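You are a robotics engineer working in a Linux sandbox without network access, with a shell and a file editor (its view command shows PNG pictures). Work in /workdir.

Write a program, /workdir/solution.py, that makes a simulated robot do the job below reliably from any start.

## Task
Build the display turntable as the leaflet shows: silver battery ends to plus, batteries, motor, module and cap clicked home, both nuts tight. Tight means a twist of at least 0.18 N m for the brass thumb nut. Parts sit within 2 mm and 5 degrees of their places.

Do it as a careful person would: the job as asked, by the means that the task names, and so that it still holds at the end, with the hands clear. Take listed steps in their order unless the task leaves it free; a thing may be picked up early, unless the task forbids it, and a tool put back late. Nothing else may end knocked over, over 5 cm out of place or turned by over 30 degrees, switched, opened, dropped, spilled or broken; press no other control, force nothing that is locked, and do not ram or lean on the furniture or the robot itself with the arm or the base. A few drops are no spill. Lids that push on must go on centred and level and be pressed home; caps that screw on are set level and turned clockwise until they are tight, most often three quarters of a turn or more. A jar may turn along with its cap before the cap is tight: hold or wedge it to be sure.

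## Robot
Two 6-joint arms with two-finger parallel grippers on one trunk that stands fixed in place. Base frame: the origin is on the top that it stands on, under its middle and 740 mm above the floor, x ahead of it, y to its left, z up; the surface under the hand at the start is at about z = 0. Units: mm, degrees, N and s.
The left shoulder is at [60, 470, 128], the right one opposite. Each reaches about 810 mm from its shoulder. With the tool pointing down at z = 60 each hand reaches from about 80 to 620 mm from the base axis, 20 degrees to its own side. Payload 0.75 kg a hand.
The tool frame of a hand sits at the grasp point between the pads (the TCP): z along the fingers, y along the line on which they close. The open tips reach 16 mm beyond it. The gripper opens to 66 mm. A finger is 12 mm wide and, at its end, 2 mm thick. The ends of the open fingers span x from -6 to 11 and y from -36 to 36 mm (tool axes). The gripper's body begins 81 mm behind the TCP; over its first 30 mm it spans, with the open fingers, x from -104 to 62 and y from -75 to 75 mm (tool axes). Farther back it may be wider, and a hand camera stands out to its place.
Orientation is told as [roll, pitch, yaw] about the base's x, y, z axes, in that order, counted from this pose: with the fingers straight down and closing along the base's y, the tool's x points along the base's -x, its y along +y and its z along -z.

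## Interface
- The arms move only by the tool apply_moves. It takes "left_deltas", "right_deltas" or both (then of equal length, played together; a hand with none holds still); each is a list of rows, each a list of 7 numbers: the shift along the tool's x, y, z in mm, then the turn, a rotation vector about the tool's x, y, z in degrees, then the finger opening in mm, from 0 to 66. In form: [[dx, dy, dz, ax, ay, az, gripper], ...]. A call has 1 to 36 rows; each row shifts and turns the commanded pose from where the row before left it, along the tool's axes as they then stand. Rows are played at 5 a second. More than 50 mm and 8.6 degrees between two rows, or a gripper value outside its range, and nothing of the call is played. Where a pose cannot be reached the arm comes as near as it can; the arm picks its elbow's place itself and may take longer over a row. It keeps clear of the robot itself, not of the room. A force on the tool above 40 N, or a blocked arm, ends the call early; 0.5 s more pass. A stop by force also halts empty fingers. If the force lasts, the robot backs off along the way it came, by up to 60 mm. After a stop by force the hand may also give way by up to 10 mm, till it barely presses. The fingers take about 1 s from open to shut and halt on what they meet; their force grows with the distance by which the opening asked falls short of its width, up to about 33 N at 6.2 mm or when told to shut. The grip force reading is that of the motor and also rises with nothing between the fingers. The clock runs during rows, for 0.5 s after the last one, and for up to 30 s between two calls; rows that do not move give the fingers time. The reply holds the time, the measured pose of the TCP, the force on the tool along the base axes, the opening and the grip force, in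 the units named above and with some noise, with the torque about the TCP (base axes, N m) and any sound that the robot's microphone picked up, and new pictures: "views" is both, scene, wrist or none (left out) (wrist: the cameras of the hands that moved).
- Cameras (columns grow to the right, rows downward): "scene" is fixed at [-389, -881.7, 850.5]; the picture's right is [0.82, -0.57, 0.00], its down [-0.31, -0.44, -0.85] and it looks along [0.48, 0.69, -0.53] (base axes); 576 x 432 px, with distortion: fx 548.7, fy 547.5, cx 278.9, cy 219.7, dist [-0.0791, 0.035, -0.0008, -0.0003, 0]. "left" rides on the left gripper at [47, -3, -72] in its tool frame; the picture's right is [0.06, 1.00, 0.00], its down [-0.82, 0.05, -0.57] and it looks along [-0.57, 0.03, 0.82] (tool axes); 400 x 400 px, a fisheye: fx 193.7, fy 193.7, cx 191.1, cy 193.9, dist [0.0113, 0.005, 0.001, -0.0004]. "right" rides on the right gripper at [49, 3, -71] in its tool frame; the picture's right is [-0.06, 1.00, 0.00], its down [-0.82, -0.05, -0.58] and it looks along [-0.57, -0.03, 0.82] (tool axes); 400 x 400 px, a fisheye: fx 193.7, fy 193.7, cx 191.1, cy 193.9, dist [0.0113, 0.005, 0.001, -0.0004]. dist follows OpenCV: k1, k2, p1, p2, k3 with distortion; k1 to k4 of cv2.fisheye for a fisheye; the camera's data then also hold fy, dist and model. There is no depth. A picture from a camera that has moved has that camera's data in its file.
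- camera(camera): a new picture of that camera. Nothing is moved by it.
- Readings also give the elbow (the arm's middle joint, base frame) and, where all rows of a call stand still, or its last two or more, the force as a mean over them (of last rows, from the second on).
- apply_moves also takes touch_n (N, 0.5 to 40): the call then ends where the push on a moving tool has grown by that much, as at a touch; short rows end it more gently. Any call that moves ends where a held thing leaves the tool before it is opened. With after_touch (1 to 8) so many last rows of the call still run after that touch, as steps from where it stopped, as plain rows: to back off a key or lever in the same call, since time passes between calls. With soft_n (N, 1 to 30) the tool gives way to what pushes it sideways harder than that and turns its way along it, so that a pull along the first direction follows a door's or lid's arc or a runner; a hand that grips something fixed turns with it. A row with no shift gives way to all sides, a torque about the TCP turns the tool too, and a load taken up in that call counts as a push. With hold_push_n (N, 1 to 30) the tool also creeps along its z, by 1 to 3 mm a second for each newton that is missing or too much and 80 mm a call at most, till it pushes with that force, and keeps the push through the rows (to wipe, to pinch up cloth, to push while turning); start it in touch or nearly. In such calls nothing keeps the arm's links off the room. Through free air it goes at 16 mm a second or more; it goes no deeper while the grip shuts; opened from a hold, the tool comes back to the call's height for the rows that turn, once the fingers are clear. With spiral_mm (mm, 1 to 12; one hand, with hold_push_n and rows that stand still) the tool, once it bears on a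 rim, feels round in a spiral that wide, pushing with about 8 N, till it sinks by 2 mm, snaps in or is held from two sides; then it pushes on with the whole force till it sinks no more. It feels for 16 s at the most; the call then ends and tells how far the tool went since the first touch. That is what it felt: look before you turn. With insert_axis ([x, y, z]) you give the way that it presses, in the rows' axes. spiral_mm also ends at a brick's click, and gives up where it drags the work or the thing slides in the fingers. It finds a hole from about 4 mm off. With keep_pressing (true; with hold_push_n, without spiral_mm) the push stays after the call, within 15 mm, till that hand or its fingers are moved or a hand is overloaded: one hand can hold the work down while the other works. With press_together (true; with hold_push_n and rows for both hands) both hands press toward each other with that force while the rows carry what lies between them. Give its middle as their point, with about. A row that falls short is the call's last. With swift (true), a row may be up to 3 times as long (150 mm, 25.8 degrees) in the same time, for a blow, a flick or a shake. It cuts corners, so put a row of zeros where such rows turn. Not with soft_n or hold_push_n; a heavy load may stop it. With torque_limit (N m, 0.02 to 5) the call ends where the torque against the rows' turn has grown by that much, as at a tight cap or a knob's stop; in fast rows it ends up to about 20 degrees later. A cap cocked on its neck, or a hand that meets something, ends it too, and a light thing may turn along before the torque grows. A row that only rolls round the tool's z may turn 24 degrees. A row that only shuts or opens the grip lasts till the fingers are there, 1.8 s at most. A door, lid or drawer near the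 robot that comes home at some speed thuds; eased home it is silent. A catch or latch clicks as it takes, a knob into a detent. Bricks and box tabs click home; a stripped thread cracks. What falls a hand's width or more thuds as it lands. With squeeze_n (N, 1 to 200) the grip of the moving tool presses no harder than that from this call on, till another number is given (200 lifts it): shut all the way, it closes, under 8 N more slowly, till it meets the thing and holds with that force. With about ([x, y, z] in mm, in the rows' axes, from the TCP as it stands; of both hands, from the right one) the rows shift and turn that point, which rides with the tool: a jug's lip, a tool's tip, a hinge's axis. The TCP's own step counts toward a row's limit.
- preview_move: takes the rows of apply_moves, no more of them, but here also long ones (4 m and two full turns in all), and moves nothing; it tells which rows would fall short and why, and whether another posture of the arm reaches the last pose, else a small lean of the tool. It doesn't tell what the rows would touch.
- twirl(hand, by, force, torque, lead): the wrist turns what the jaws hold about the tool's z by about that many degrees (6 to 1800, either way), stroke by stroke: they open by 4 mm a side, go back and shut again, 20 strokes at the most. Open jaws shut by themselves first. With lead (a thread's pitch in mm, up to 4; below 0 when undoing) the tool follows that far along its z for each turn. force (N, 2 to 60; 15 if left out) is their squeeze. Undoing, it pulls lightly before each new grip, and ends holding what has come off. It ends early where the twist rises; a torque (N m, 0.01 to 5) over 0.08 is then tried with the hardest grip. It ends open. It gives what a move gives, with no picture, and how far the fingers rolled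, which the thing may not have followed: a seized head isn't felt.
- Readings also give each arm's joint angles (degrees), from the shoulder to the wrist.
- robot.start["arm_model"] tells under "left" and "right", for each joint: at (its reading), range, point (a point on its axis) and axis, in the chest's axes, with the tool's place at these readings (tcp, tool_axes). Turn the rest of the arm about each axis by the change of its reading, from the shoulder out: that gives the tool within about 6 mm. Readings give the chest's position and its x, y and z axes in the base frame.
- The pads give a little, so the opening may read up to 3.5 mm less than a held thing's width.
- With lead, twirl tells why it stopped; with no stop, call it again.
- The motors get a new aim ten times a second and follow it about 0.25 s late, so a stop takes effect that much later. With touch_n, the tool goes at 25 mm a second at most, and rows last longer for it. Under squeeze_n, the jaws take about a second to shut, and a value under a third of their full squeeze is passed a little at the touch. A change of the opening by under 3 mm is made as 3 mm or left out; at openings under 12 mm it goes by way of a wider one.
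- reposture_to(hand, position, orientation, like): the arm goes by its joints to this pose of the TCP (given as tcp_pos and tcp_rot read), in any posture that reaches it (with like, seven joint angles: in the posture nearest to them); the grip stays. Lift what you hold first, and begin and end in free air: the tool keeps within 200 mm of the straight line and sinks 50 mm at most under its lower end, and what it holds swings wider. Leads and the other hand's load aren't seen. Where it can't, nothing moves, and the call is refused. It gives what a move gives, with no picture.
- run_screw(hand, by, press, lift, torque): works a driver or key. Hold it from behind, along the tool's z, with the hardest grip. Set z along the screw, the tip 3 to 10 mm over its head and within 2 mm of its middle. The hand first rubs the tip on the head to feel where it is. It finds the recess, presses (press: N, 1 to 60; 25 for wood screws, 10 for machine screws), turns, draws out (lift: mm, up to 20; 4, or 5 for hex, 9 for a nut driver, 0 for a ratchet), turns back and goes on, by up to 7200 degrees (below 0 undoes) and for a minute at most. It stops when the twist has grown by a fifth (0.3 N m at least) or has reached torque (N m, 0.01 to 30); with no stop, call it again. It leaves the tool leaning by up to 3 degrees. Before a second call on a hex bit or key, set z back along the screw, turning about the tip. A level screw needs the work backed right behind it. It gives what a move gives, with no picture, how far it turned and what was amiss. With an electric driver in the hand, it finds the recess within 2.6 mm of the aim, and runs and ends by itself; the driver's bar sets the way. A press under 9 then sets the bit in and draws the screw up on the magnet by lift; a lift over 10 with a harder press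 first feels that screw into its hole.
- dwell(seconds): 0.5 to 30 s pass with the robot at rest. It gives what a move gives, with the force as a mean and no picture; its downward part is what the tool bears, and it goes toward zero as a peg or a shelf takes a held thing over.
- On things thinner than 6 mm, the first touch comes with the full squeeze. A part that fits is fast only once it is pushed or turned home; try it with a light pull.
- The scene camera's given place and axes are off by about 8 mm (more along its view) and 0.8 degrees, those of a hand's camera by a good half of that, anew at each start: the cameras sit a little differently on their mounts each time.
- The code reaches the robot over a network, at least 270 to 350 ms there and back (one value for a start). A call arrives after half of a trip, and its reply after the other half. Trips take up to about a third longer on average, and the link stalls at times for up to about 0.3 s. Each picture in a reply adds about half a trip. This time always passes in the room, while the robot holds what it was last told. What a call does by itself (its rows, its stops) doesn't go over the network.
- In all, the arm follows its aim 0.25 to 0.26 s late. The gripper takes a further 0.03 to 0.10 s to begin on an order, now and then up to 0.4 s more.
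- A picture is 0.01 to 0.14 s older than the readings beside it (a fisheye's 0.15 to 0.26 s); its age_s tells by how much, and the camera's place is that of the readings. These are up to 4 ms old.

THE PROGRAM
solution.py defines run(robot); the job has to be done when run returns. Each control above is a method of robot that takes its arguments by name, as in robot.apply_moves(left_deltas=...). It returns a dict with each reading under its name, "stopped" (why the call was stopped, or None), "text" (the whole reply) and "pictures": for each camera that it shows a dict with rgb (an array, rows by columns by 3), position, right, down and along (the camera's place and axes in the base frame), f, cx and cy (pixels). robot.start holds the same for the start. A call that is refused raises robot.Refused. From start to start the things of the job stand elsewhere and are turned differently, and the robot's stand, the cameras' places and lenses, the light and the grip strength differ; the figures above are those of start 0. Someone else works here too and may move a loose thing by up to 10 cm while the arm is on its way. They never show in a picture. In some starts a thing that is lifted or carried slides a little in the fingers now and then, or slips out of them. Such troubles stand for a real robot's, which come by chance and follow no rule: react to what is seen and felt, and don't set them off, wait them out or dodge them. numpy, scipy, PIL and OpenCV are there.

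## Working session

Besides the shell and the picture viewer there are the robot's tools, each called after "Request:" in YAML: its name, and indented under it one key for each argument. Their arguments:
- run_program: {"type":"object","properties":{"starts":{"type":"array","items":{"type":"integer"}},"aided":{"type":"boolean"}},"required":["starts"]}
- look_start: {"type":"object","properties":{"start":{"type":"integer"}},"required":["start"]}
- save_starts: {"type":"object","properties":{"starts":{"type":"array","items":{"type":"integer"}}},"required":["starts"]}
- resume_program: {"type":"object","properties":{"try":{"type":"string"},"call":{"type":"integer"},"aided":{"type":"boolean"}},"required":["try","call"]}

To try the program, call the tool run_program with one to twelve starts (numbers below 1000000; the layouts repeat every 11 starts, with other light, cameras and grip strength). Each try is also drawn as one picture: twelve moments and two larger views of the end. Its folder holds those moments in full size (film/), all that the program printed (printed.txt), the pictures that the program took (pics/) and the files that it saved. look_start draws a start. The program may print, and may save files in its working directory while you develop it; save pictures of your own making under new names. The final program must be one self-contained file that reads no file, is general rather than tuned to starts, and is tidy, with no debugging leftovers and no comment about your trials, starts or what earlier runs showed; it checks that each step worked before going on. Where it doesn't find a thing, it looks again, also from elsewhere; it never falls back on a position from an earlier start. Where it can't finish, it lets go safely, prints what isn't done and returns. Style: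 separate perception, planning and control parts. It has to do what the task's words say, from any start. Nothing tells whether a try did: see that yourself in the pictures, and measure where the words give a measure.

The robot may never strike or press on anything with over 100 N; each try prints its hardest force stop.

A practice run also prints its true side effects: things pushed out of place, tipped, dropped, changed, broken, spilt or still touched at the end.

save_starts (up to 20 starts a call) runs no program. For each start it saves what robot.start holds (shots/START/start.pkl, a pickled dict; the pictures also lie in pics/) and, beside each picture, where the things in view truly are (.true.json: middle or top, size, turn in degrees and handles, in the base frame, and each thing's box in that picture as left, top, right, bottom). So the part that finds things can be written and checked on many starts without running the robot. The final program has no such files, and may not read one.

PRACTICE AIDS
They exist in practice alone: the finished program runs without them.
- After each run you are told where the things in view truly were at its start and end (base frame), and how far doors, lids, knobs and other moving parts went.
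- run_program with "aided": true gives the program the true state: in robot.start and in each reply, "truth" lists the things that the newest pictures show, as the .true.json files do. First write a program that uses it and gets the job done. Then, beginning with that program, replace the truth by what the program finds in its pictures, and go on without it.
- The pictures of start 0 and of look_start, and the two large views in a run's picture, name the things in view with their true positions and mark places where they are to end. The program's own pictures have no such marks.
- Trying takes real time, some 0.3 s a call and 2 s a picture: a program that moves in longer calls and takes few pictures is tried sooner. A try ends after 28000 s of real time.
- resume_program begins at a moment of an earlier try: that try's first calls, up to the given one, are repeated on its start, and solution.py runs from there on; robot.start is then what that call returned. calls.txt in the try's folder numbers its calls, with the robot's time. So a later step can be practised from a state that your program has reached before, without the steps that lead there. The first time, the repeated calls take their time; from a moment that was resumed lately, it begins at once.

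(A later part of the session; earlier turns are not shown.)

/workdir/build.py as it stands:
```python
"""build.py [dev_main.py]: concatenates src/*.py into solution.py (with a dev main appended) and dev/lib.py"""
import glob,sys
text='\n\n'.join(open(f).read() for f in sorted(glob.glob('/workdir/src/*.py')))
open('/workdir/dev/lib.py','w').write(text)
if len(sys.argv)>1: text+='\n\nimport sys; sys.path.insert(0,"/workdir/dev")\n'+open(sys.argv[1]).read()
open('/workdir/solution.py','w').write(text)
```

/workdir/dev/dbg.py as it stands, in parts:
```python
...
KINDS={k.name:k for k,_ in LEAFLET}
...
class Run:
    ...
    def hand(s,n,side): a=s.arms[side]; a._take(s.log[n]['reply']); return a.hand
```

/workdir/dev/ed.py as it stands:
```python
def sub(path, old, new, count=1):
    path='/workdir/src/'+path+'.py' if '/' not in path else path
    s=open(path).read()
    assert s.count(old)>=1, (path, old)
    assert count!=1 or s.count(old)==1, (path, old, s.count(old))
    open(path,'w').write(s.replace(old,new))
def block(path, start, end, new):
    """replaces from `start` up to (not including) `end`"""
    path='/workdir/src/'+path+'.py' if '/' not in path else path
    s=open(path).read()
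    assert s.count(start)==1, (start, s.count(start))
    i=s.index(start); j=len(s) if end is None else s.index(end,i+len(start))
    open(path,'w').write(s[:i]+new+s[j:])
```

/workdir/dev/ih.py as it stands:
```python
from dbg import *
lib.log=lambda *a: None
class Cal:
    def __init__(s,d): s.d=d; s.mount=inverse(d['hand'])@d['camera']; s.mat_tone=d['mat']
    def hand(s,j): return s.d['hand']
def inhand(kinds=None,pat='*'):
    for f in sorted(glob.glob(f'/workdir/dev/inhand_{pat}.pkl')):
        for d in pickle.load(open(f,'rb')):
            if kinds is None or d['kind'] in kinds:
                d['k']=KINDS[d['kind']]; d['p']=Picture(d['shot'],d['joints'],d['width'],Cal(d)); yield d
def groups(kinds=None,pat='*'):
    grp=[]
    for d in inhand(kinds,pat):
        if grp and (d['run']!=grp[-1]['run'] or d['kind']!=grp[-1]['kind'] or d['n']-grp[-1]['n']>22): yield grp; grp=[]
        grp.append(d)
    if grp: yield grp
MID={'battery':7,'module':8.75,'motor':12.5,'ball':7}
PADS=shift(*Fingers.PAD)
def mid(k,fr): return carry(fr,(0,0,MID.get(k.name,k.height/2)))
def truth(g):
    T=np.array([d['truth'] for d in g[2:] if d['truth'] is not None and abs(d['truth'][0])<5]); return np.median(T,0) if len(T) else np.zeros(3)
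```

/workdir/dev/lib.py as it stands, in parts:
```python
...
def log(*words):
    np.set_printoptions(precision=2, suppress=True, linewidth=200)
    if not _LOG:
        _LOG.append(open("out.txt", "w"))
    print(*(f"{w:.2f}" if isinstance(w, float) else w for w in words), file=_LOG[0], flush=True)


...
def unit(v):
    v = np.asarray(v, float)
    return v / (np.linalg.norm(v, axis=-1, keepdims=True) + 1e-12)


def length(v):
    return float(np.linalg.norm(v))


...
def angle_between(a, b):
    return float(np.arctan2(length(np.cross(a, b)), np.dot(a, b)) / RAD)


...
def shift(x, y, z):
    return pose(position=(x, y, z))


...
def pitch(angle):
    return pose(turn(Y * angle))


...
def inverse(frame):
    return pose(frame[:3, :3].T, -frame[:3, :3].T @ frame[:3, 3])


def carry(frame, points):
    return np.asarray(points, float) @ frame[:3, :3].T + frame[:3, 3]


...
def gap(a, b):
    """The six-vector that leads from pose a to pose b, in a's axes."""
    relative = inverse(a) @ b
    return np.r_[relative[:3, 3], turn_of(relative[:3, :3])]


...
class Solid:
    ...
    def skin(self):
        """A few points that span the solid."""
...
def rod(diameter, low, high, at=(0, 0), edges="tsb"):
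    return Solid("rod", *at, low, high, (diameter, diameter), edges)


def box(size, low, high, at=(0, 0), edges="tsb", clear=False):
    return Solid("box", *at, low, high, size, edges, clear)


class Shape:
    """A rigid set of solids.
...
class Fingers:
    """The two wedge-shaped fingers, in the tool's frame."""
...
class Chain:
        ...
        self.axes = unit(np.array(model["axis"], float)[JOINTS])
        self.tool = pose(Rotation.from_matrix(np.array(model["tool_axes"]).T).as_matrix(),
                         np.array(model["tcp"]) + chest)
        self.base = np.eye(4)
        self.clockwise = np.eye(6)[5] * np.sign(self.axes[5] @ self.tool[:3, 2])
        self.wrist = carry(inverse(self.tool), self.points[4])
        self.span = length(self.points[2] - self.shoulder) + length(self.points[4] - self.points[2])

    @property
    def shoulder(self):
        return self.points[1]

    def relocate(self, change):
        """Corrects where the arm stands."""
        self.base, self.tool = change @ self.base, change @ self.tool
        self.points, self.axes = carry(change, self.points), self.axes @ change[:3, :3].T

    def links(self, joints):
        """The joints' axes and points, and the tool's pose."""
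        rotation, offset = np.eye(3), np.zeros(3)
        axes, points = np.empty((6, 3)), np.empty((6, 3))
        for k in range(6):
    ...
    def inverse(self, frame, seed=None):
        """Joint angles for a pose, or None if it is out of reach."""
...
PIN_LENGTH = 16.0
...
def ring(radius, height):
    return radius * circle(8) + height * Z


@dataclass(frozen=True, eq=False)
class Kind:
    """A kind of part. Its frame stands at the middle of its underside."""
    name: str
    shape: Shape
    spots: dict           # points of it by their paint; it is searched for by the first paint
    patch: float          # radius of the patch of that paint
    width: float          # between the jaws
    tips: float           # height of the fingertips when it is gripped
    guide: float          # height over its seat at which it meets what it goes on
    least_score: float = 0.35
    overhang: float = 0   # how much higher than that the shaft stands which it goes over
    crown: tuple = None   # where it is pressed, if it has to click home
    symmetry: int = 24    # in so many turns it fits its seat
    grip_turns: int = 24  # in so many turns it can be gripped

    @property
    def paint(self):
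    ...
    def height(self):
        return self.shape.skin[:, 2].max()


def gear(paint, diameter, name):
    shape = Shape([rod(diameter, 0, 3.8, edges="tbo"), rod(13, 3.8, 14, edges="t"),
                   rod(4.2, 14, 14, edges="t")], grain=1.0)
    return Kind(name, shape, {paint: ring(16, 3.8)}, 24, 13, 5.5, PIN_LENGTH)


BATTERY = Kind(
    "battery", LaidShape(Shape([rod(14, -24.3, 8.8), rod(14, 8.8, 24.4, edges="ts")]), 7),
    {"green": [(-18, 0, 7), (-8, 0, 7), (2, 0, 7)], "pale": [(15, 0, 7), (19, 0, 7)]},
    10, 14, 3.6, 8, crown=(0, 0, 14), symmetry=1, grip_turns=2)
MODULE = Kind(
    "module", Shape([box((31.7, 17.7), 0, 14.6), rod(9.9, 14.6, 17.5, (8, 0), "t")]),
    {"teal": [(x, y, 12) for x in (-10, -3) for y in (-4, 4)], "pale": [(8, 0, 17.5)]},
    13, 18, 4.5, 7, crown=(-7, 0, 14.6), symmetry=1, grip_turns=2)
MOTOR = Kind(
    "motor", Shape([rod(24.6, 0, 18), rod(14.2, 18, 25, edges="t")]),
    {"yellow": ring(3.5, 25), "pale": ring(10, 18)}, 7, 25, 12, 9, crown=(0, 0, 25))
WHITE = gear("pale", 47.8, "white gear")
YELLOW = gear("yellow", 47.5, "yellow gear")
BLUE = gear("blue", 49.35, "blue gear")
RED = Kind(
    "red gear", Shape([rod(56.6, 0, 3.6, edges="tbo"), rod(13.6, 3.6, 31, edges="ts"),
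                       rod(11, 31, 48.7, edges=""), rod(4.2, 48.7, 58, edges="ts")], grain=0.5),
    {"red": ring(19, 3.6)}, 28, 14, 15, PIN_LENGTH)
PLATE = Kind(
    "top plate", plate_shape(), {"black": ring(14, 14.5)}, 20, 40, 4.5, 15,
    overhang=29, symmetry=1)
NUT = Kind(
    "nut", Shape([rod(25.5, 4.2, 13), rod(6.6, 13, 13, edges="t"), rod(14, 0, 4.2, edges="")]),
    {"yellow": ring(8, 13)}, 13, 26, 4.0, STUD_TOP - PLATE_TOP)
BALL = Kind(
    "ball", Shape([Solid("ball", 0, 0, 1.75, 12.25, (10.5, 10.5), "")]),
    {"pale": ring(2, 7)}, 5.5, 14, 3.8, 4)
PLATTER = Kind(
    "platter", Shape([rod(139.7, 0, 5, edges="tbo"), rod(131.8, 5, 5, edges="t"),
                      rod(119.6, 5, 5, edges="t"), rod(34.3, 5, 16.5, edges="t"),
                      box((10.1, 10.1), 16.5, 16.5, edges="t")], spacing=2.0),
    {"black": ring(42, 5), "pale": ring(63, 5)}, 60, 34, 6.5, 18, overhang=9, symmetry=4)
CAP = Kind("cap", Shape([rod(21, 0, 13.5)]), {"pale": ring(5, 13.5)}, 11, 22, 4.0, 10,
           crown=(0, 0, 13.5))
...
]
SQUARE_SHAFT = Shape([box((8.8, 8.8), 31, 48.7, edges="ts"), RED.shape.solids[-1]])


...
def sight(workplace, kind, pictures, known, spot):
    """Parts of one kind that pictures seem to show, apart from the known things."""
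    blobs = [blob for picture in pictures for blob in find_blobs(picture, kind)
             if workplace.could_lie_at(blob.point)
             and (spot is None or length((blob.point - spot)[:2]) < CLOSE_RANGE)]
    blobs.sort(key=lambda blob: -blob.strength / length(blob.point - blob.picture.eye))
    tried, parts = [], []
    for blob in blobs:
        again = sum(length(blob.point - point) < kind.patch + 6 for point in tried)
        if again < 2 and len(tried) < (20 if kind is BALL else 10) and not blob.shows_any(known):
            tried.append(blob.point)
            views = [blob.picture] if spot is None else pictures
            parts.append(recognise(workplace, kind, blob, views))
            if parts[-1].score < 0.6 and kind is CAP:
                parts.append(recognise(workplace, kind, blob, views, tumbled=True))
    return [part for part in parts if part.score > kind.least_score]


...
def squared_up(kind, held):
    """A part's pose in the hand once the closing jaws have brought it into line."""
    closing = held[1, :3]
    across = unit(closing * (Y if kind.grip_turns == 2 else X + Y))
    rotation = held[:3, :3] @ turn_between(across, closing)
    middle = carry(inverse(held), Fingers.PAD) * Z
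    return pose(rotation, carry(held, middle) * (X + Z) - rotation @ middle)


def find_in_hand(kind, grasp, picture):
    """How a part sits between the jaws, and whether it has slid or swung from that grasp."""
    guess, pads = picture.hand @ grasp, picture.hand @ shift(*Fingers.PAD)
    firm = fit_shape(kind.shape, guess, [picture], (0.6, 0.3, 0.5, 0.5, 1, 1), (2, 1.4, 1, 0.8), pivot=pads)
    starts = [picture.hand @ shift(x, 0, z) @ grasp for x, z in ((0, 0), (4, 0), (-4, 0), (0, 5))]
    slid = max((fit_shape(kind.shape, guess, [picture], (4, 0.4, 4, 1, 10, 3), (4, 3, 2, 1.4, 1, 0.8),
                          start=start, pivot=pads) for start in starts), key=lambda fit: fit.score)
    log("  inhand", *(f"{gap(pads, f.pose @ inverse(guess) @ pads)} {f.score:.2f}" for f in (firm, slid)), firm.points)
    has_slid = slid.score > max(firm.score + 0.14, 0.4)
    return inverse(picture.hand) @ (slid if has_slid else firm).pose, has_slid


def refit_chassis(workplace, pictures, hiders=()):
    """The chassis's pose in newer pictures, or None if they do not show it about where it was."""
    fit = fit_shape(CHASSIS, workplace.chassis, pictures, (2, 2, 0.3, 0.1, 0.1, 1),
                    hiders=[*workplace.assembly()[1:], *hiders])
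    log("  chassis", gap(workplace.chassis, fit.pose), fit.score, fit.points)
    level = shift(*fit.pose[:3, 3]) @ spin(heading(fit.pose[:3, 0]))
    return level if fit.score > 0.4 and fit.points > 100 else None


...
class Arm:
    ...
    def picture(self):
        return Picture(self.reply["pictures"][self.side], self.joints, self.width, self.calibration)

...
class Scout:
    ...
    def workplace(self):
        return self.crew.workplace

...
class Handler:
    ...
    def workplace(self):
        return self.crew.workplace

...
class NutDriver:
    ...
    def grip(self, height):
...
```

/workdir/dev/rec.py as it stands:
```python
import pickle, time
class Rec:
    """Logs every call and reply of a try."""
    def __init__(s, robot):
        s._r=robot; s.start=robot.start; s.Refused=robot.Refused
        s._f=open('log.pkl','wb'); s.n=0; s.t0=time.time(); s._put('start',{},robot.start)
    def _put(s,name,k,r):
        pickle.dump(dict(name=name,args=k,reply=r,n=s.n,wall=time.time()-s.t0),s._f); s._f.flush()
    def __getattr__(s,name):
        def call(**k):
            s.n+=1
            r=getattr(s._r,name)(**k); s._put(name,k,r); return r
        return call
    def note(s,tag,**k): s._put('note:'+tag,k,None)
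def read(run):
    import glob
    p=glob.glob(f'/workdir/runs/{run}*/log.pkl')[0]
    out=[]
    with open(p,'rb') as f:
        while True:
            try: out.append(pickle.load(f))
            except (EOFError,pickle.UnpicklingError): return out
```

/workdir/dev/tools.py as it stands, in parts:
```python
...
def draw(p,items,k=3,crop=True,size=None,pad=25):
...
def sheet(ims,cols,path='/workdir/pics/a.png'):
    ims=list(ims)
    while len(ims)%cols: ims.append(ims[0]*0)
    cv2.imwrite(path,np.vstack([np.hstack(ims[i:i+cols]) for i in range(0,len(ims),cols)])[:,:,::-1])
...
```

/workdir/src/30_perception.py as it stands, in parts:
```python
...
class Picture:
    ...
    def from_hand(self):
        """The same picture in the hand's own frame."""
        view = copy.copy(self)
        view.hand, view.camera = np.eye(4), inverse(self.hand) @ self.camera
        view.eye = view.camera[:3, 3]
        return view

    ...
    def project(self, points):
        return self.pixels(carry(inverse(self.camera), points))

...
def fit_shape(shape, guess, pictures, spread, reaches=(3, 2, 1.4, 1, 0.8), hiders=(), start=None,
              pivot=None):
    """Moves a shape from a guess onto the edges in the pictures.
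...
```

View /workdir/pics/a.png

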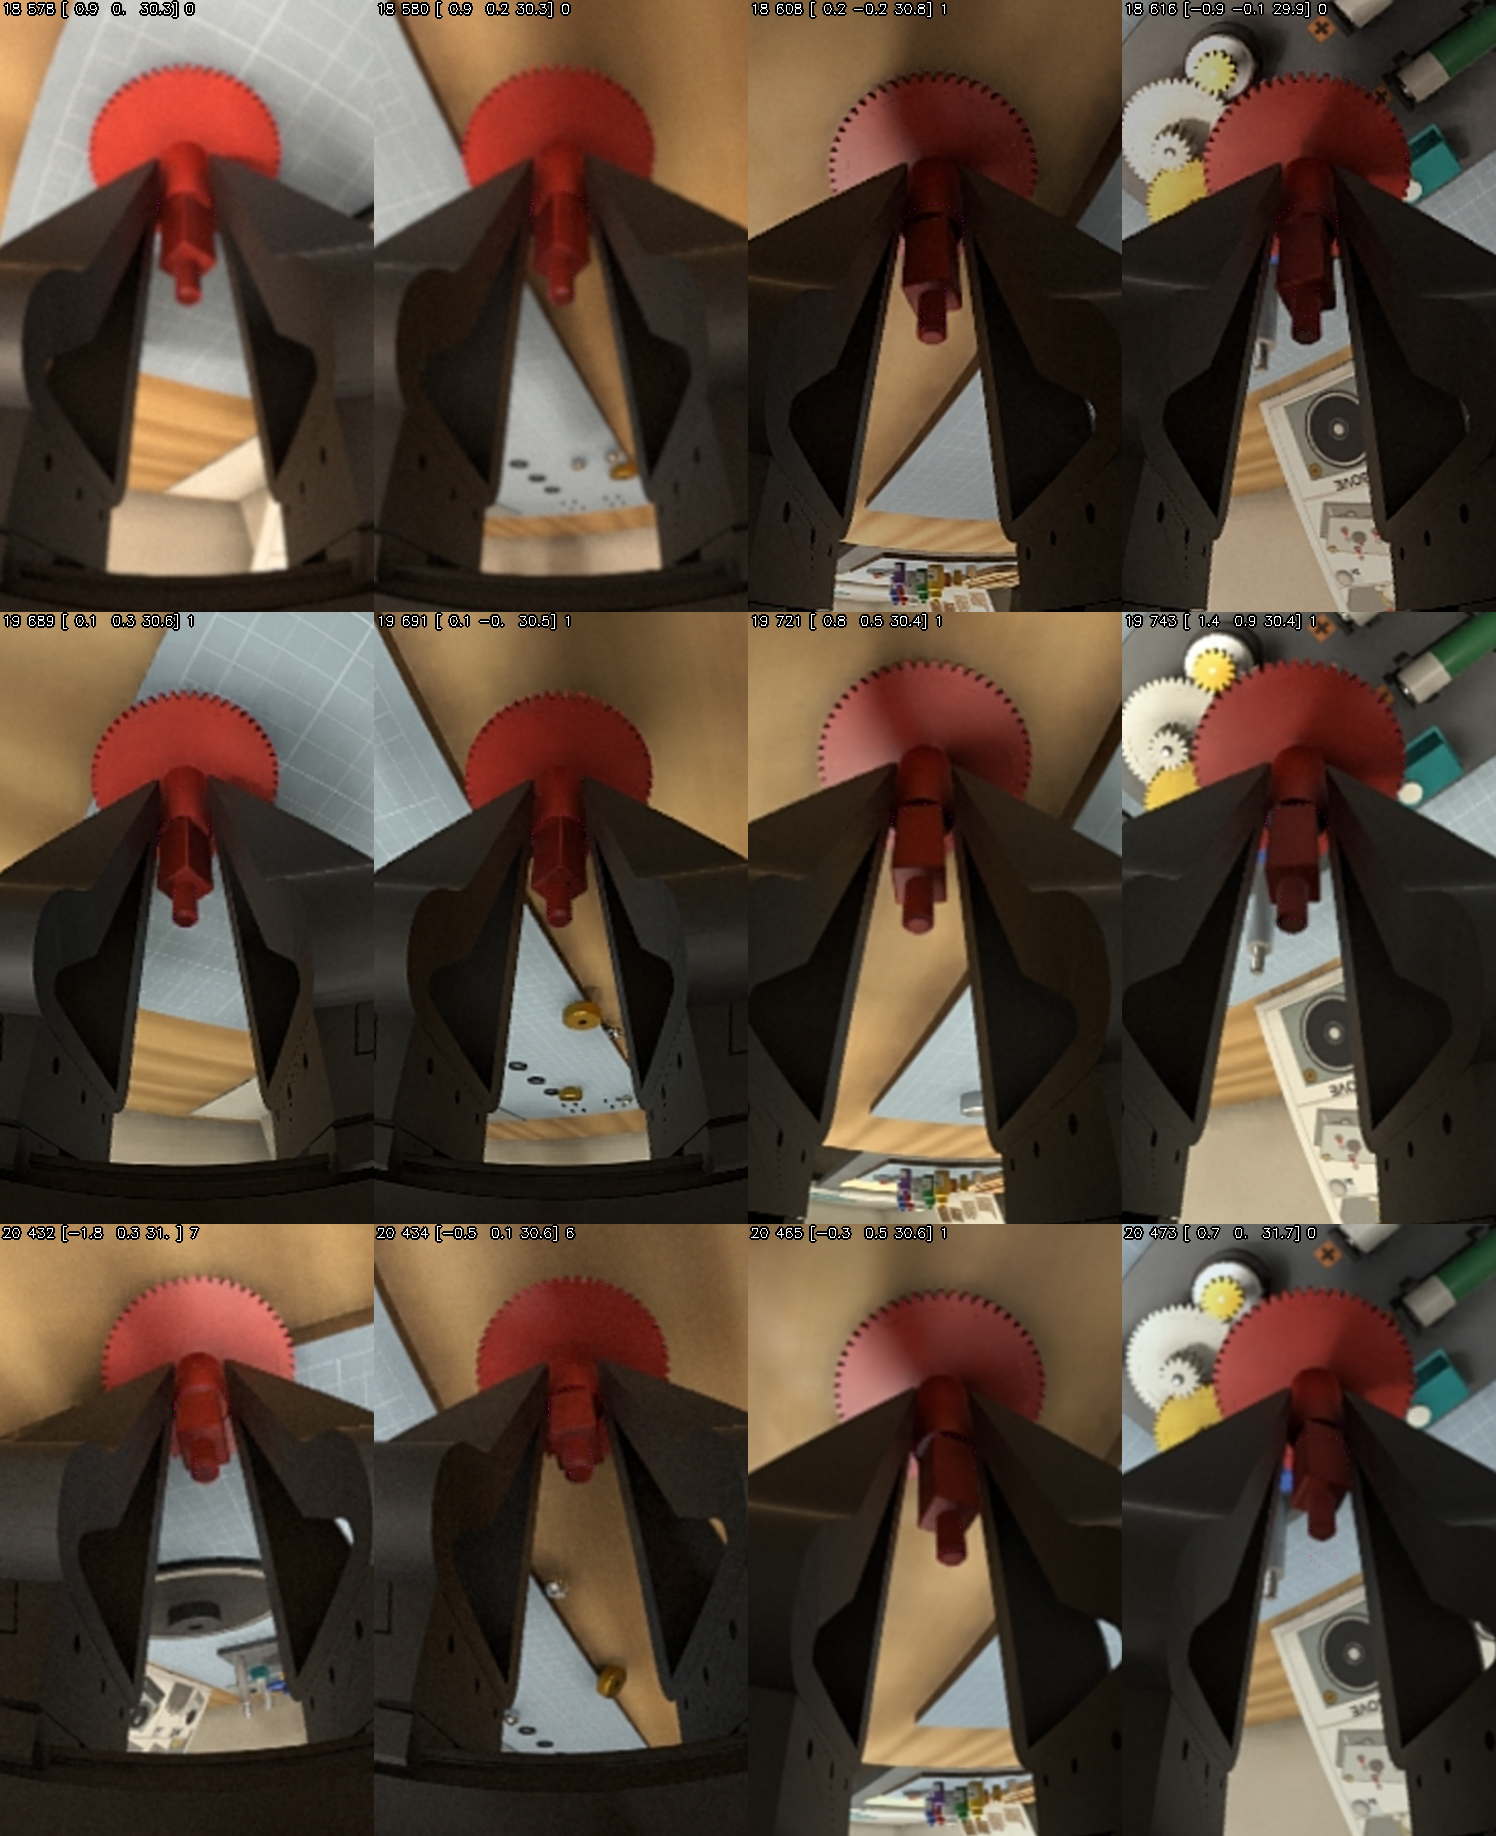

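```bash
cd /workdir/dev && cat > slides.py <<'EOF'
"""truth of the held part in the hand, call by call: prints carries where it changes"""
import sys
from dbg import *
WORDS={'battery':BATTERY,'module':MODULE,'motor':MOTOR,'white':WHITE,'yellow':YELLOW,'blue':BLUE,'red d':RED,'top plate':PLATE,'nut':NUT,'ball':BALL,'platter':PLATTER,'cap':CAP}
CENTRES={0:(313,110),1:(363,110),7:(363,110),8:(363,110),9:(363,110),2:(363,10),5:(363,10),3:(313,-40),6:(313,-40),10:(313,-40),4:(313,60)}
for run in sys.argv[1:]:
  for path in sorted(glob.glob(f'/workdir/runs/{run}*')):
    run=path.split('/')[-1]
    try: R=Run(run)
    except Exception as e: print(run,e); continue
    toW=R.b.crew.workplace.chassis@inverse(shift(*CENTRES[int(run.split('start')[1])%11],0)); cur={}; N=0
    for n,e in R.log.items():
        k=e['args']; r=e['reply']
        if e['name']!='apply_moves': continue
        side='left' if 'left_deltas' in k else 'right'; g=k[side+'_deltas'][-1][6]
        if g==0 and r[side+'_gripper_width']>5:
            H=R.hand(n,side); T=[(carry(inverse(H)@toW,t['centre']),t) for t in r.get('truth') or [] if any(w in t['name'] for w in WORDS)]
            T=[x for x in T if length(x[0]-(2,0,12))<24]
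            if T:
                c,t=min(T,key=lambda x:length(x[0]-(2,0,12))); cur.setdefault(side,[]).append((n,t['name'],c,H[2,3],r[side+'_force'][2],t['tilt'],angle_between(H[:3,2],-Z)))
        elif cur.get(side):
            L=cur.pop(side); L=[x for x in L if x[1]==L[0][1]]; free=[x for x in L if x[4]<6 and x[3]>L[0][3]+10]
            if len(free)>0:
                N+=1; z=np.array([x[2][2] for x in [L[0]]+free])
                if np.ptp(z)>3.2: print(run,L[0][1],' '.join(f"{x[0]}:{x[2][0]:.0f},{x[2][2]:.0f},h{x[3]:.0f},t{x[5]}/{x[6]:.0f}" for x in L[:12]))
    print(run,'carries',N,flush=True); del R
EOF
python3 slides.py 035 032 033 034 2>&1 | cut -c1-330
```

```text
035_start13 carries 3
035_start16 carries 3
035_start18 carries 18
035_start19 silver centre cap 1460:1,9,h16,t0/0 1461:1,9,h16,t0/0 1462:1,10,h45,t0/0 1463:1,10,h151,t2/1 1464:2,10,h164,t24/24 1465:2,9,h164,t24/24 1466:1,9,h153,t24/24 1467:1,9,h152,t24/24 1468:2,10,h149,t24/24 1469:2,10,h147,t24/24 1470:1,10,h147,t24/25 1471:1,9,h144,t24/25
035_start19 carries 21
035_start20 red drive gear 464:2,-0,h29,t0/1 465:2,-0,h29,t0/1 466:1,-0,h58,t0/1 467:1,4,h121,t1/1 468:1,5,h119,t0/0 469:1,5,h117,t0/0 470:1,4,h115,t0/0 471:1,4,h113,t0/0 472:1,5,h110,t0/0 473:1,4,h110,t0/0 474:1,4,h108,t0/0 475:1,4,h106,t0/0
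035_start20 carries 20
035_start21 carries 3
032_start11 carries 1
032_start12 carries 1
032_start13 carries 14
032_start14 carries 19
032_start15 brass thumb nut 912:6,12,h29,t0/0 913:6,12,h29,t0/0 914:6,13,h57,t1/1 915:5,12,h127,t2/3 916:5,12,h123,t2/2 917:5,12,h119,t2/2 918:5,11,h115,t3/3 919:5,12,h114,t3/3 920:5,12,h113,t2/3 921:5,12,h111,t2/3 922:5,12,h108,t3/3 923:5,12,h105,t3/3
032_start15 carries 13
032_start17 carries 16
033_start14 min() iterable argument is empty
033_start17 min() iterable argument is empty
034_start17 min() iterable argument is empty
```

```bash
cd /workdir/dev && cat > t76.py <<'EOF'
from ih import *
ims=[]
for g in groups(['red gear']):
    k=g[0]['k']; V=[d['p'].from_hand() for d in g[:2]]; gr=g[0]['grasp']
    s=f"{g[0]['run'][-2:]} {g[0]['n']} {k.name[:6]} T {truth(g).round(1)} g0 {mid(k,gr).round(1)}"
    for D,top in ((4.2,58),(5,58),(6,58)):
        PIN=Shape([rod(11,31,48.7,edges=''),rod(D,48.7,top,edges='ts')],spacing=0.6)
        F=[fit_shape(PIN,gr,V,(1.5,0.4,0.3,0.1,0.1,0.1),(3,2,1.4,1,0.8),pivot=PADS,start=shift(x,0,0)@gr) for x in (0,2,-2)]
        f=max(F,key=lambda f:f.score); s+=f" pin{D} {mid(k,f.pose).round(1)} {f.score:.2f}"
    print(s)
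    im=draw(V[0],[(k.shape,gr)],k=8,crop=False); c=(V[0].project(carry(gr,(0,0,45)))*8).astype(int); ims.append(im[c[1]-330:c[1]+270,c[0]-200:c[0]+200])
sheet(ims,3)
EOF
python3 t76.py
```

```text
18 578 red ge T [ 1.4 -1.5  3.2] g0 [ 1.5 -0.   1.3] pin4.2 [2.  0.4 1.2] 0.44 pin5 [1.9 0.4 1.3] 0.55 pin6 [1.8 0.4 1.4] 0.35
18 608 red ge T [ 0.4 -0.1 -1.2] g0 [1.  0.  1.7] pin4.2 [-2.7 -0.1  1.5] 0.48 pin5 [-1.8 -0.3  1.5] 0.61 pin6 [-2.2 -0.3  1.6] 0.55
19 689 red ge T [-0.4 -0.1  0.7] g0 [ 0.3 -0.   1.7] pin4.2 [ 0.1 -0.3  1.6] 0.52 pin5 [ 0.1 -0.1  1.7] 0.64 pin6 [-0.3 -0.1  1.8] 0.49
19 721 red ge T [ 3.   0.1 -1.6] g0 [ 1.3 -0.   1.7] pin4.2 [ 0.2 -0.2  1.7] 0.52 pin5 [1.  0.2 1.7] 0.68 pin6 [0.5 0.1 1.9] 0.49
20 432 red ge T [ 2.1 -0.1 -1.3] g0 [ 1.8 -0.   2.6] pin4.2 [1.2 0.2 2.6] 0.40 pin5 [ 1.8 -0.3  2.6] 0.43 pin6 [ 2.1 -0.7  2.6] 0.45
20 465 red ge T [1.1 0.2 4.1] g0 [0.1 0.  2.1] pin4.2 [-1.5  0.3  2. ] 0.50 pin5 [-0.4  0.6  2. ] 0.63 pin6 [-1.1  0.7  2.2] 0.50
```

View /workdir/pics/a.png

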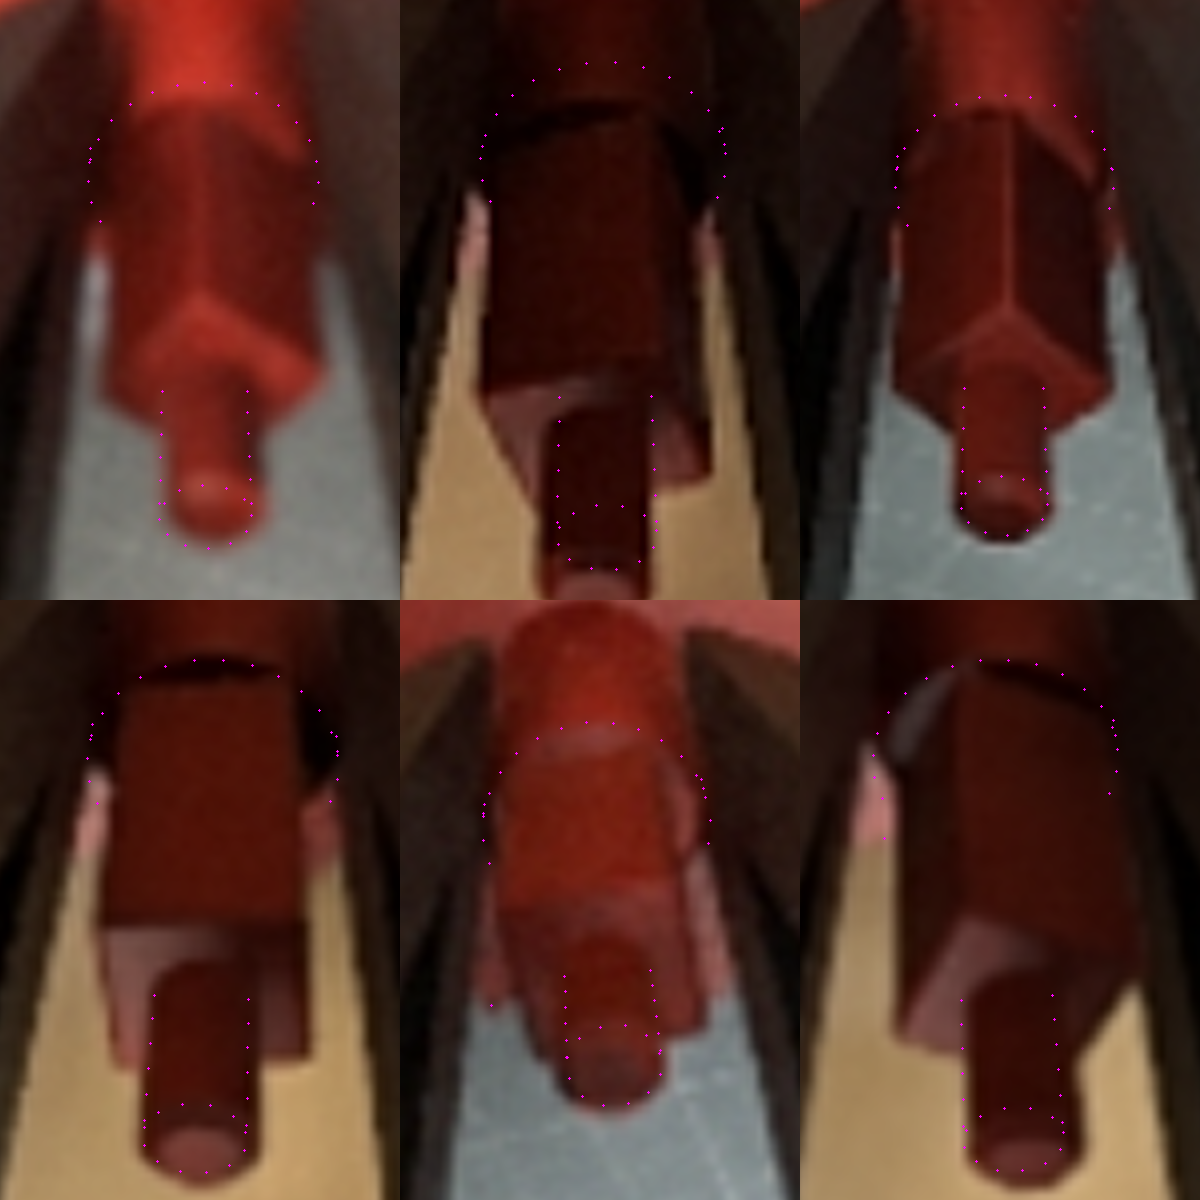

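```bash
cd /workdir/dev && python3 - <<'EOF'
from ed import *
block('20_kit','@dataclass(frozen=True, eq=False)','    @property\n    def paint','''@dataclass(frozen=True, eq=False)
class Kind:
    """A kind of part. Its frame stands at the middle of its underside."""
    name: str
    shape: Shape
    spots: dict           # points of it by their paint; it is searched for by the first paint
    patch: float          # radius of the patch of that paint
    width: float          # between the jaws
    tips: float           # height of the fingertips when it is gripped
    guide: float          # height over its seat at which it meets what it goes on
    overhang: float = 0   # how much higher than that the shaft stands which it goes over
    length: float = 0     # along x, if it is long and so has only four sides to be gripped by
    symmetry: int = 24    # in so many turns it fits its seat
    crown: tuple = None   # where it is pressed, if it has to click home
    marks: Shape = None   # what shows more sharply between the jaws than its outline

''')
sub('20_kit','''    @property
    def radius(self):''','''    @property
    def grip_turns(self):
        return 4 if self.length else 24

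    @property
    def radius(self):''')
sub('20_kit','''        return self.shape.skin[:, 2].max()
''','''        return self.shape.skin[:, 2].max()

    def span(self, grip):
        """Its width between the jaws of a hand at that pose in its frame."""
        return self.length if self.length and abs(grip[0, 1]) > 0.7 else self.width
''')
block('20_kit','def gear(','BATTERY = ','''def gear(paint, diameter, name):
    bore = rod(4.2, 14, 14, edges="t")
    shape = Shape([rod(diameter, 0, 3.8, edges="tbo"), rod(13, 3.8, 14, edges="t"), bore], grain=1.0)
    return Kind(name, shape, {paint: ring(16, 3.8)}, 24, 13, 5.5, PIN_LENGTH,
                marks=Shape([rod(13, 3.8, 14, edges=""), bore], spacing=0.6))


RED_SHAFT = [rod(13.6, 3.6, 31, edges="ts"), rod(11, 31, 48.7, edges=""), rod(5, 48.7, 58, edges="ts")]
SQUARE_SHAFT = Shape([box((8.8, 8.8), 31, 48.7, edges="ts"), RED_SHAFT[-1]])

''')
sub('20_kit',"crown=(0, 0, 14), symmetry=1, grip_turns=2)","length=49.5, symmetry=1, crown=(0, 0, 14))")
sub('20_kit',"crown=(-7, 0, 14.6), symmetry=1, grip_turns=2)","length=32, symmetry=1, crown=(-7, 0, 14.6))")
block('20_kit','RED = Kind(','PLATE = Kind(','''RED = Kind(
    "red gear", Shape([rod(56.6, 0, 3.6, edges="tbo"), *RED_SHAFT], grain=0.5),
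    {"red": ring(19, 3.6)}, 28, 14, 15, PIN_LENGTH, marks=Shape(RED_SHAFT[1:], spacing=0.6))
''')
sub('20_kit','''
SQUARE_SHAFT = Shape([box((8.8, 8.8), 31, 48.7, edges="ts"), RED.shape.solids[-1]])''','')
sub('35_finding',"part.score > kind.least_score","part.score > 0.35")
sub('35_finding',"    across = unit(closing * (Y if kind.grip_turns == 2 else X + Y))","    across = unit(closing * (abs(closing) == abs(closing).max() if kind.length else X + Y))")
block('35_finding','def find_in_hand','def refit_chassis','''def fit_in_hand(kind, held, pictures, spread, starts):
    """The best fit of a part between the jaws, from these shifts (x, z) of a pose in the hand."""
    views, pads = [picture.from_hand() for picture in pictures], shift(*Fingers.PAD)
    return max((fit_shape(kind.marks or kind.shape, held, views, spread, (2.5, 2, 1.4, 1, 0.8),
                          start=shift(x, 0, z) @ held, pivot=pads) for x, z in starts),
               key=lambda fit: fit.score)


def find_grasp(kind, expected, pictures):
    """How a part sits between the jaws that have just closed on it."""
    swing = 0.1 if kind.marks else 1
    return fit_in_hand(kind, expected, pictures, (1, 0.3, 0.5, swing / 2, swing, swing),
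                       [(0, 0), (2, 0), (-2, 0)]).pose


def find_slide(kind, held, pictures):
    """The new pose of a part that has slid along the fingers or swung between them, or None."""
    if kind is BALL:  # it mirrors whatever is near, and its seat is wide
        return None
    firm = fit_in_hand(kind, held, pictures, (0.2, 0.2, 0.3, 0.1, 0.3, 0.3), [(0, 0)])
    slid = fit_in_hand(kind, held, pictures, (0.3, 0.2, 4, 0.1, 0.1 if kind.marks else 8, 0.3),
                       [(0, z) for z in (0, 2.5, 5, 7.5, -3)])
    way = gap(held, slid.pose)
    log("  inhand", way, firm.score, slid.score)
    clearly = slid.score > max(firm.score + 0.14, 0.4) and (length(way[:3]) > 1.5 or length(way[3:]) > 4)
    return slid.pose if clearly else None


''')
EOF
cd .. && python3 build.py dev/m_full.py && cd dev && cat > t77.py <<'EOF'
from ih import *
rng=np.random.default_rng(0); info=[]
lib.log=lambda *a: info.append(a)
stat={}
for g in groups([k for k in KINDS if k!='ball']):
    k=g[0]['k']; h=find_grasp(k,g[0]['grasp'],[d['p'] for d in g[:2]]); T=truth(g); s=''
    for d in g[2:8]:
        r=find_slide(k,h,[d['p']]); a=info[-1]
        if r is not None: s+=f" SLID{d['n']}{a[1][[0,2,4]].round(1)}{a[2]:.2f}/{a[3]:.2f}"
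    d=g[min(2,len(g)-1)]; t=''
    for dz,sw in ((2.5,0),(4.5,0),(-3,0),(0,8),(3,-14)):
        if k.marks and sw: continue
        wrong=inverse(PADS@shift(0,0,dz)@pitch(sw)@inverse(PADS))@h
        r=find_slide(k,wrong,[d['p']]); e=None if r is None else gap(h,r)
        t+=' -' if r is None else f" {length(e[:2]):.1f}/{e[2]:.1f}/{length(e[3:]):.0f}"
    print(g[0]['run'][-2:],g[0]['n'],k.name[:6],'T-h',(T-mid(k,h)).round(1),'|',t,'|',s,flush=True)
EOF
python3 t77.py
```

```text
13 90 batter T-h [-0.3  0.4 -2. ] |  - 0.1/0.2/1 - - 0.1/0.1/0 | 
13 179 batter T-h [ 0.1  0.9 -2.2] |  - 0.1/0.2/1 - - 0.1/0.1/0 | 
13 228 module T-h [-0.3  0.4 -2. ] |  - - - 0.2/0.3/0 0.3/0.4/0 | 
16 61 batter T-h [ 0.   0.3 -2. ] |  - 0.2/0.4/1 0.1/0.2/1 0.1/0.2/1 0.2/0.3/1 | 
16 222 batter T-h [ 0.3 -0.2 -0.6] |  - 0.0/0.0/0 - 0.1/-0.1/0 0.1/0.0/1 | 
16 250 batter T-h [ 0.2  0.  -1.3] |  - 0.1/0.1/0 - 0.1/0.1/0 0.2/0.2/0 | 
18 58 batter T-h [ 0.   0.7 -2.3] |  - 0.1/0.4/1 0.0/0.1/1 0.0/0.2/1 0.0/0.3/1 | 
18 96 batter T-h [ 0.7 -0.3 -2. ] |  - 0.3/0.4/0 - 0.3/0.4/0 0.4/0.4/1 | 
18 135 module T-h [-0.1  0.6  0.4] |  0.4/-1.8/3 0.4/-1.9/3 - 0.5/-1.7/3 0.4/-1.9/4 | 
18 239 motor T-h [-0.2  0.2 -0.7] |  - 0.2/-0.2/1 - 0.2/-0.2/1 0.3/-0.1/1 | 
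18 280 white  T-h [ 0.4 -0.5 -2.4] |  - 0.1/-0.0/0 0.1/-0.2/0 | 
18 398 yellow T-h [ 0.  -0.5 -1.5] |  0.0/-0.1/0 0.0/-0.1/0 0.1/-0.2/0 | 
18 495 blue g T-h [ 1.8 -1.6 -0.1] |  0.0/0.0/0 0.1/0.1/0 0.0/-0.1/0 | 
18 526 blue g T-h [ 0.7 -0.3 -2. ] |  0.0/0.1/0 0.1/0.2/0 0.0/0.0/0 | 
18 578 red ge T-h [-0.3 -2.   1.8] |  - 0.1/-0.1/0 0.1/-0.2/0 | 
18 608 red ge T-h [ 1.6  0.3 -2.2] |  0.0/0.1/0 - 0.0/0.1/0 | 
18 650 top pl T-h [-0.3 -0.   0.1] |  - 0.1/-0.1/0 - - - | 
18 704 nut T-h [ 0.4  0.5 -1.7] |  - - - 0.1/-0.1/0 0.1/-0.1/0 | 
18 877 nut T-h [ 1.1 -0.1 -1.8] |  - - - - 0.2/0.1/0 | 
18 1239 platte T-h [ 1.9 -2.3  0.8] |  - 0.0/-0.0/0 - 0.0/-0.0/0 0.1/-1.1/2 | 
19 74 batter T-h [-0.1 -0.1 -2. ] |  - 0.1/0.4/1 0.1/0.2/1 - 0.1/0.3/1 | 
19 205 batter T-h [ 0.1 -0.3 -0.9] |  - 0.1/0.2/1 - 0.1/0.3/1 0.2/0.3/1 | 
19 232 batter T-h [ 0.6 -0.5 -0.9] |  - 0.1/0.1/0 - 0.1/0.1/0 0.1/0.2/0 | 
19 278 module T-h [-0.3  0.1 -1.2] |  - 0.1/-0.0/2 - - 0.1/0.1/2 | 
19 316 motor T-h [-1.4  0.2  0.6] |  - 0.0/0.0/0 - - 0.1/-0.0/0 | 
19 356 white  T-h [ 0.4  0.  -1.4] |  0.0/0.0/0 0.1/0.1/0 0.0/-0.1/0 | 
19 551 yellow T-h [-0.3 -0.1 -1.5] |  0.1/0.1/0 0.1/0.1/0 0.1/-0.0/0 | 
19 614 blue g T-h [ 0.5  0.1 -0.6] |  - 0.1/0.1/0 0.0/-0.1/0 | 
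19 646 blue g T-h [ 0.2  0.4 -1.8] |  0.1/0.1/0 0.1/0.1/0 0.0/-0.0/0 | 
19 689 red ge T-h [-0.6 -0.  -0.9] |  - - 0.0/-0.0/0 | 
19 721 red ge T-h [ 1.9 -0.1 -3.2] |  0.1/0.1/0 0.1/0.1/0 0.1/0.0/0 | 
19 775 top pl T-h [-0.2  0.4  0.3] |  - 0.0/-0.1/0 - - - | 
19 826 nut T-h [ 0.6 -0.2 -1.7] |  - - - - 0.2/0.3/0 | 
19 935 nut T-h [ 0.5  0.3 -1.4] |  - - - - 0.1/0.0/0 | 
19 1385 platte T-h [-0.  -0.6 -0.5] |  - 0.0/-0.1/0 - 0.1/0.2/2 0.1/-0.9/2 | 
19 1430 cap T-h [-0.   0.1 -0.7] |  - 0.1/-0.3/1 - - 0.1/-0.3/1 | 
19 1461 cap T-h [ 1.1  0.  -2.3] |  - 0.2/-0.3/2 - - 0.3/-0.5/3 | 
20 58 batter T-h [-0.7 -0.  -1.9] |  - 0.1/0.1/1 - - 0.1/0.1/1 | 
20 97 batter T-h [ 1.2  0.2 -0.8] |  - 0.0/-1.3/1 - 0.0/-1.3/1 0.0/-1.3/1 | 
20 153 module T-h [ 1.1 -0.3 -0.6] |  - 0.2/0.4/1 - - 0.2/-0.2/1 | 
20 184 module T-h [-0.3  0.3 -1.6] |  - 0.1/0.1/0 - - 0.1/0.0/0 | 
20 230 motor T-h [-0.3 -0.2 -0.8] |  - 0.0/-0.3/0 - 0.0/-0.4/0 0.1/-0.3/1 | 
20 271 white  T-h [ 0.3  0.2 -1.9] |  - 0.1/0.1/0 0.0/-0.1/0 | 
20 337 yellow T-h [-0.6 -0.3  0.2] |  0.0/0.1/0 0.0/0.1/0 0.0/-0.0/0 | 
20 376 blue g T-h [-0.1  0.  -1.3] |  0.0/0.1/0 - 0.0/-0.0/0 | 
20 432 red ge T-h [ 0.3  0.2 -3.8] |  - 0.1/0.1/0 - | 
20 465 red ge T-h [ 1.2 -0.4  2.4] |  0.3/-5.6/0 0.3/-5.6/0 0.3/-5.6/0 |  SLID467[-0.3 -5.6 -0. ]0.30/0.55 SLID473[-0.2 -5.6 -0. ]0.27/0.55
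20 505 top pl T-h [-0.4 -0.7  0.1] |  - - - 0.0/-0.1/0 - | 
20 557 nut T-h [ 0.4 -0.6 -2.2] |  - 0.2/0.1/1 - - 0.2/0.0/1 | 
20 664 nut T-h [ 0.4 -0.5 -2.2] |  - - - 0.3/0.1/1 0.5/0.2/1 | 
21 60 batter T-h [-0.3  0.4 -1.8] |  - 0.2/0.0/0 - - 0.2/0.0/0 | 
21 99 batter T-h [-0.2  0.3 -1.4] |  - 0.2/0.1/0 - - 0.2/0.1/0 | 
21 136 module T-h [-0.   0.2 -1. ] |  - 0.1/-0.0/1 - 0.0/-0.1/1 0.1/0.0/0 | 
```

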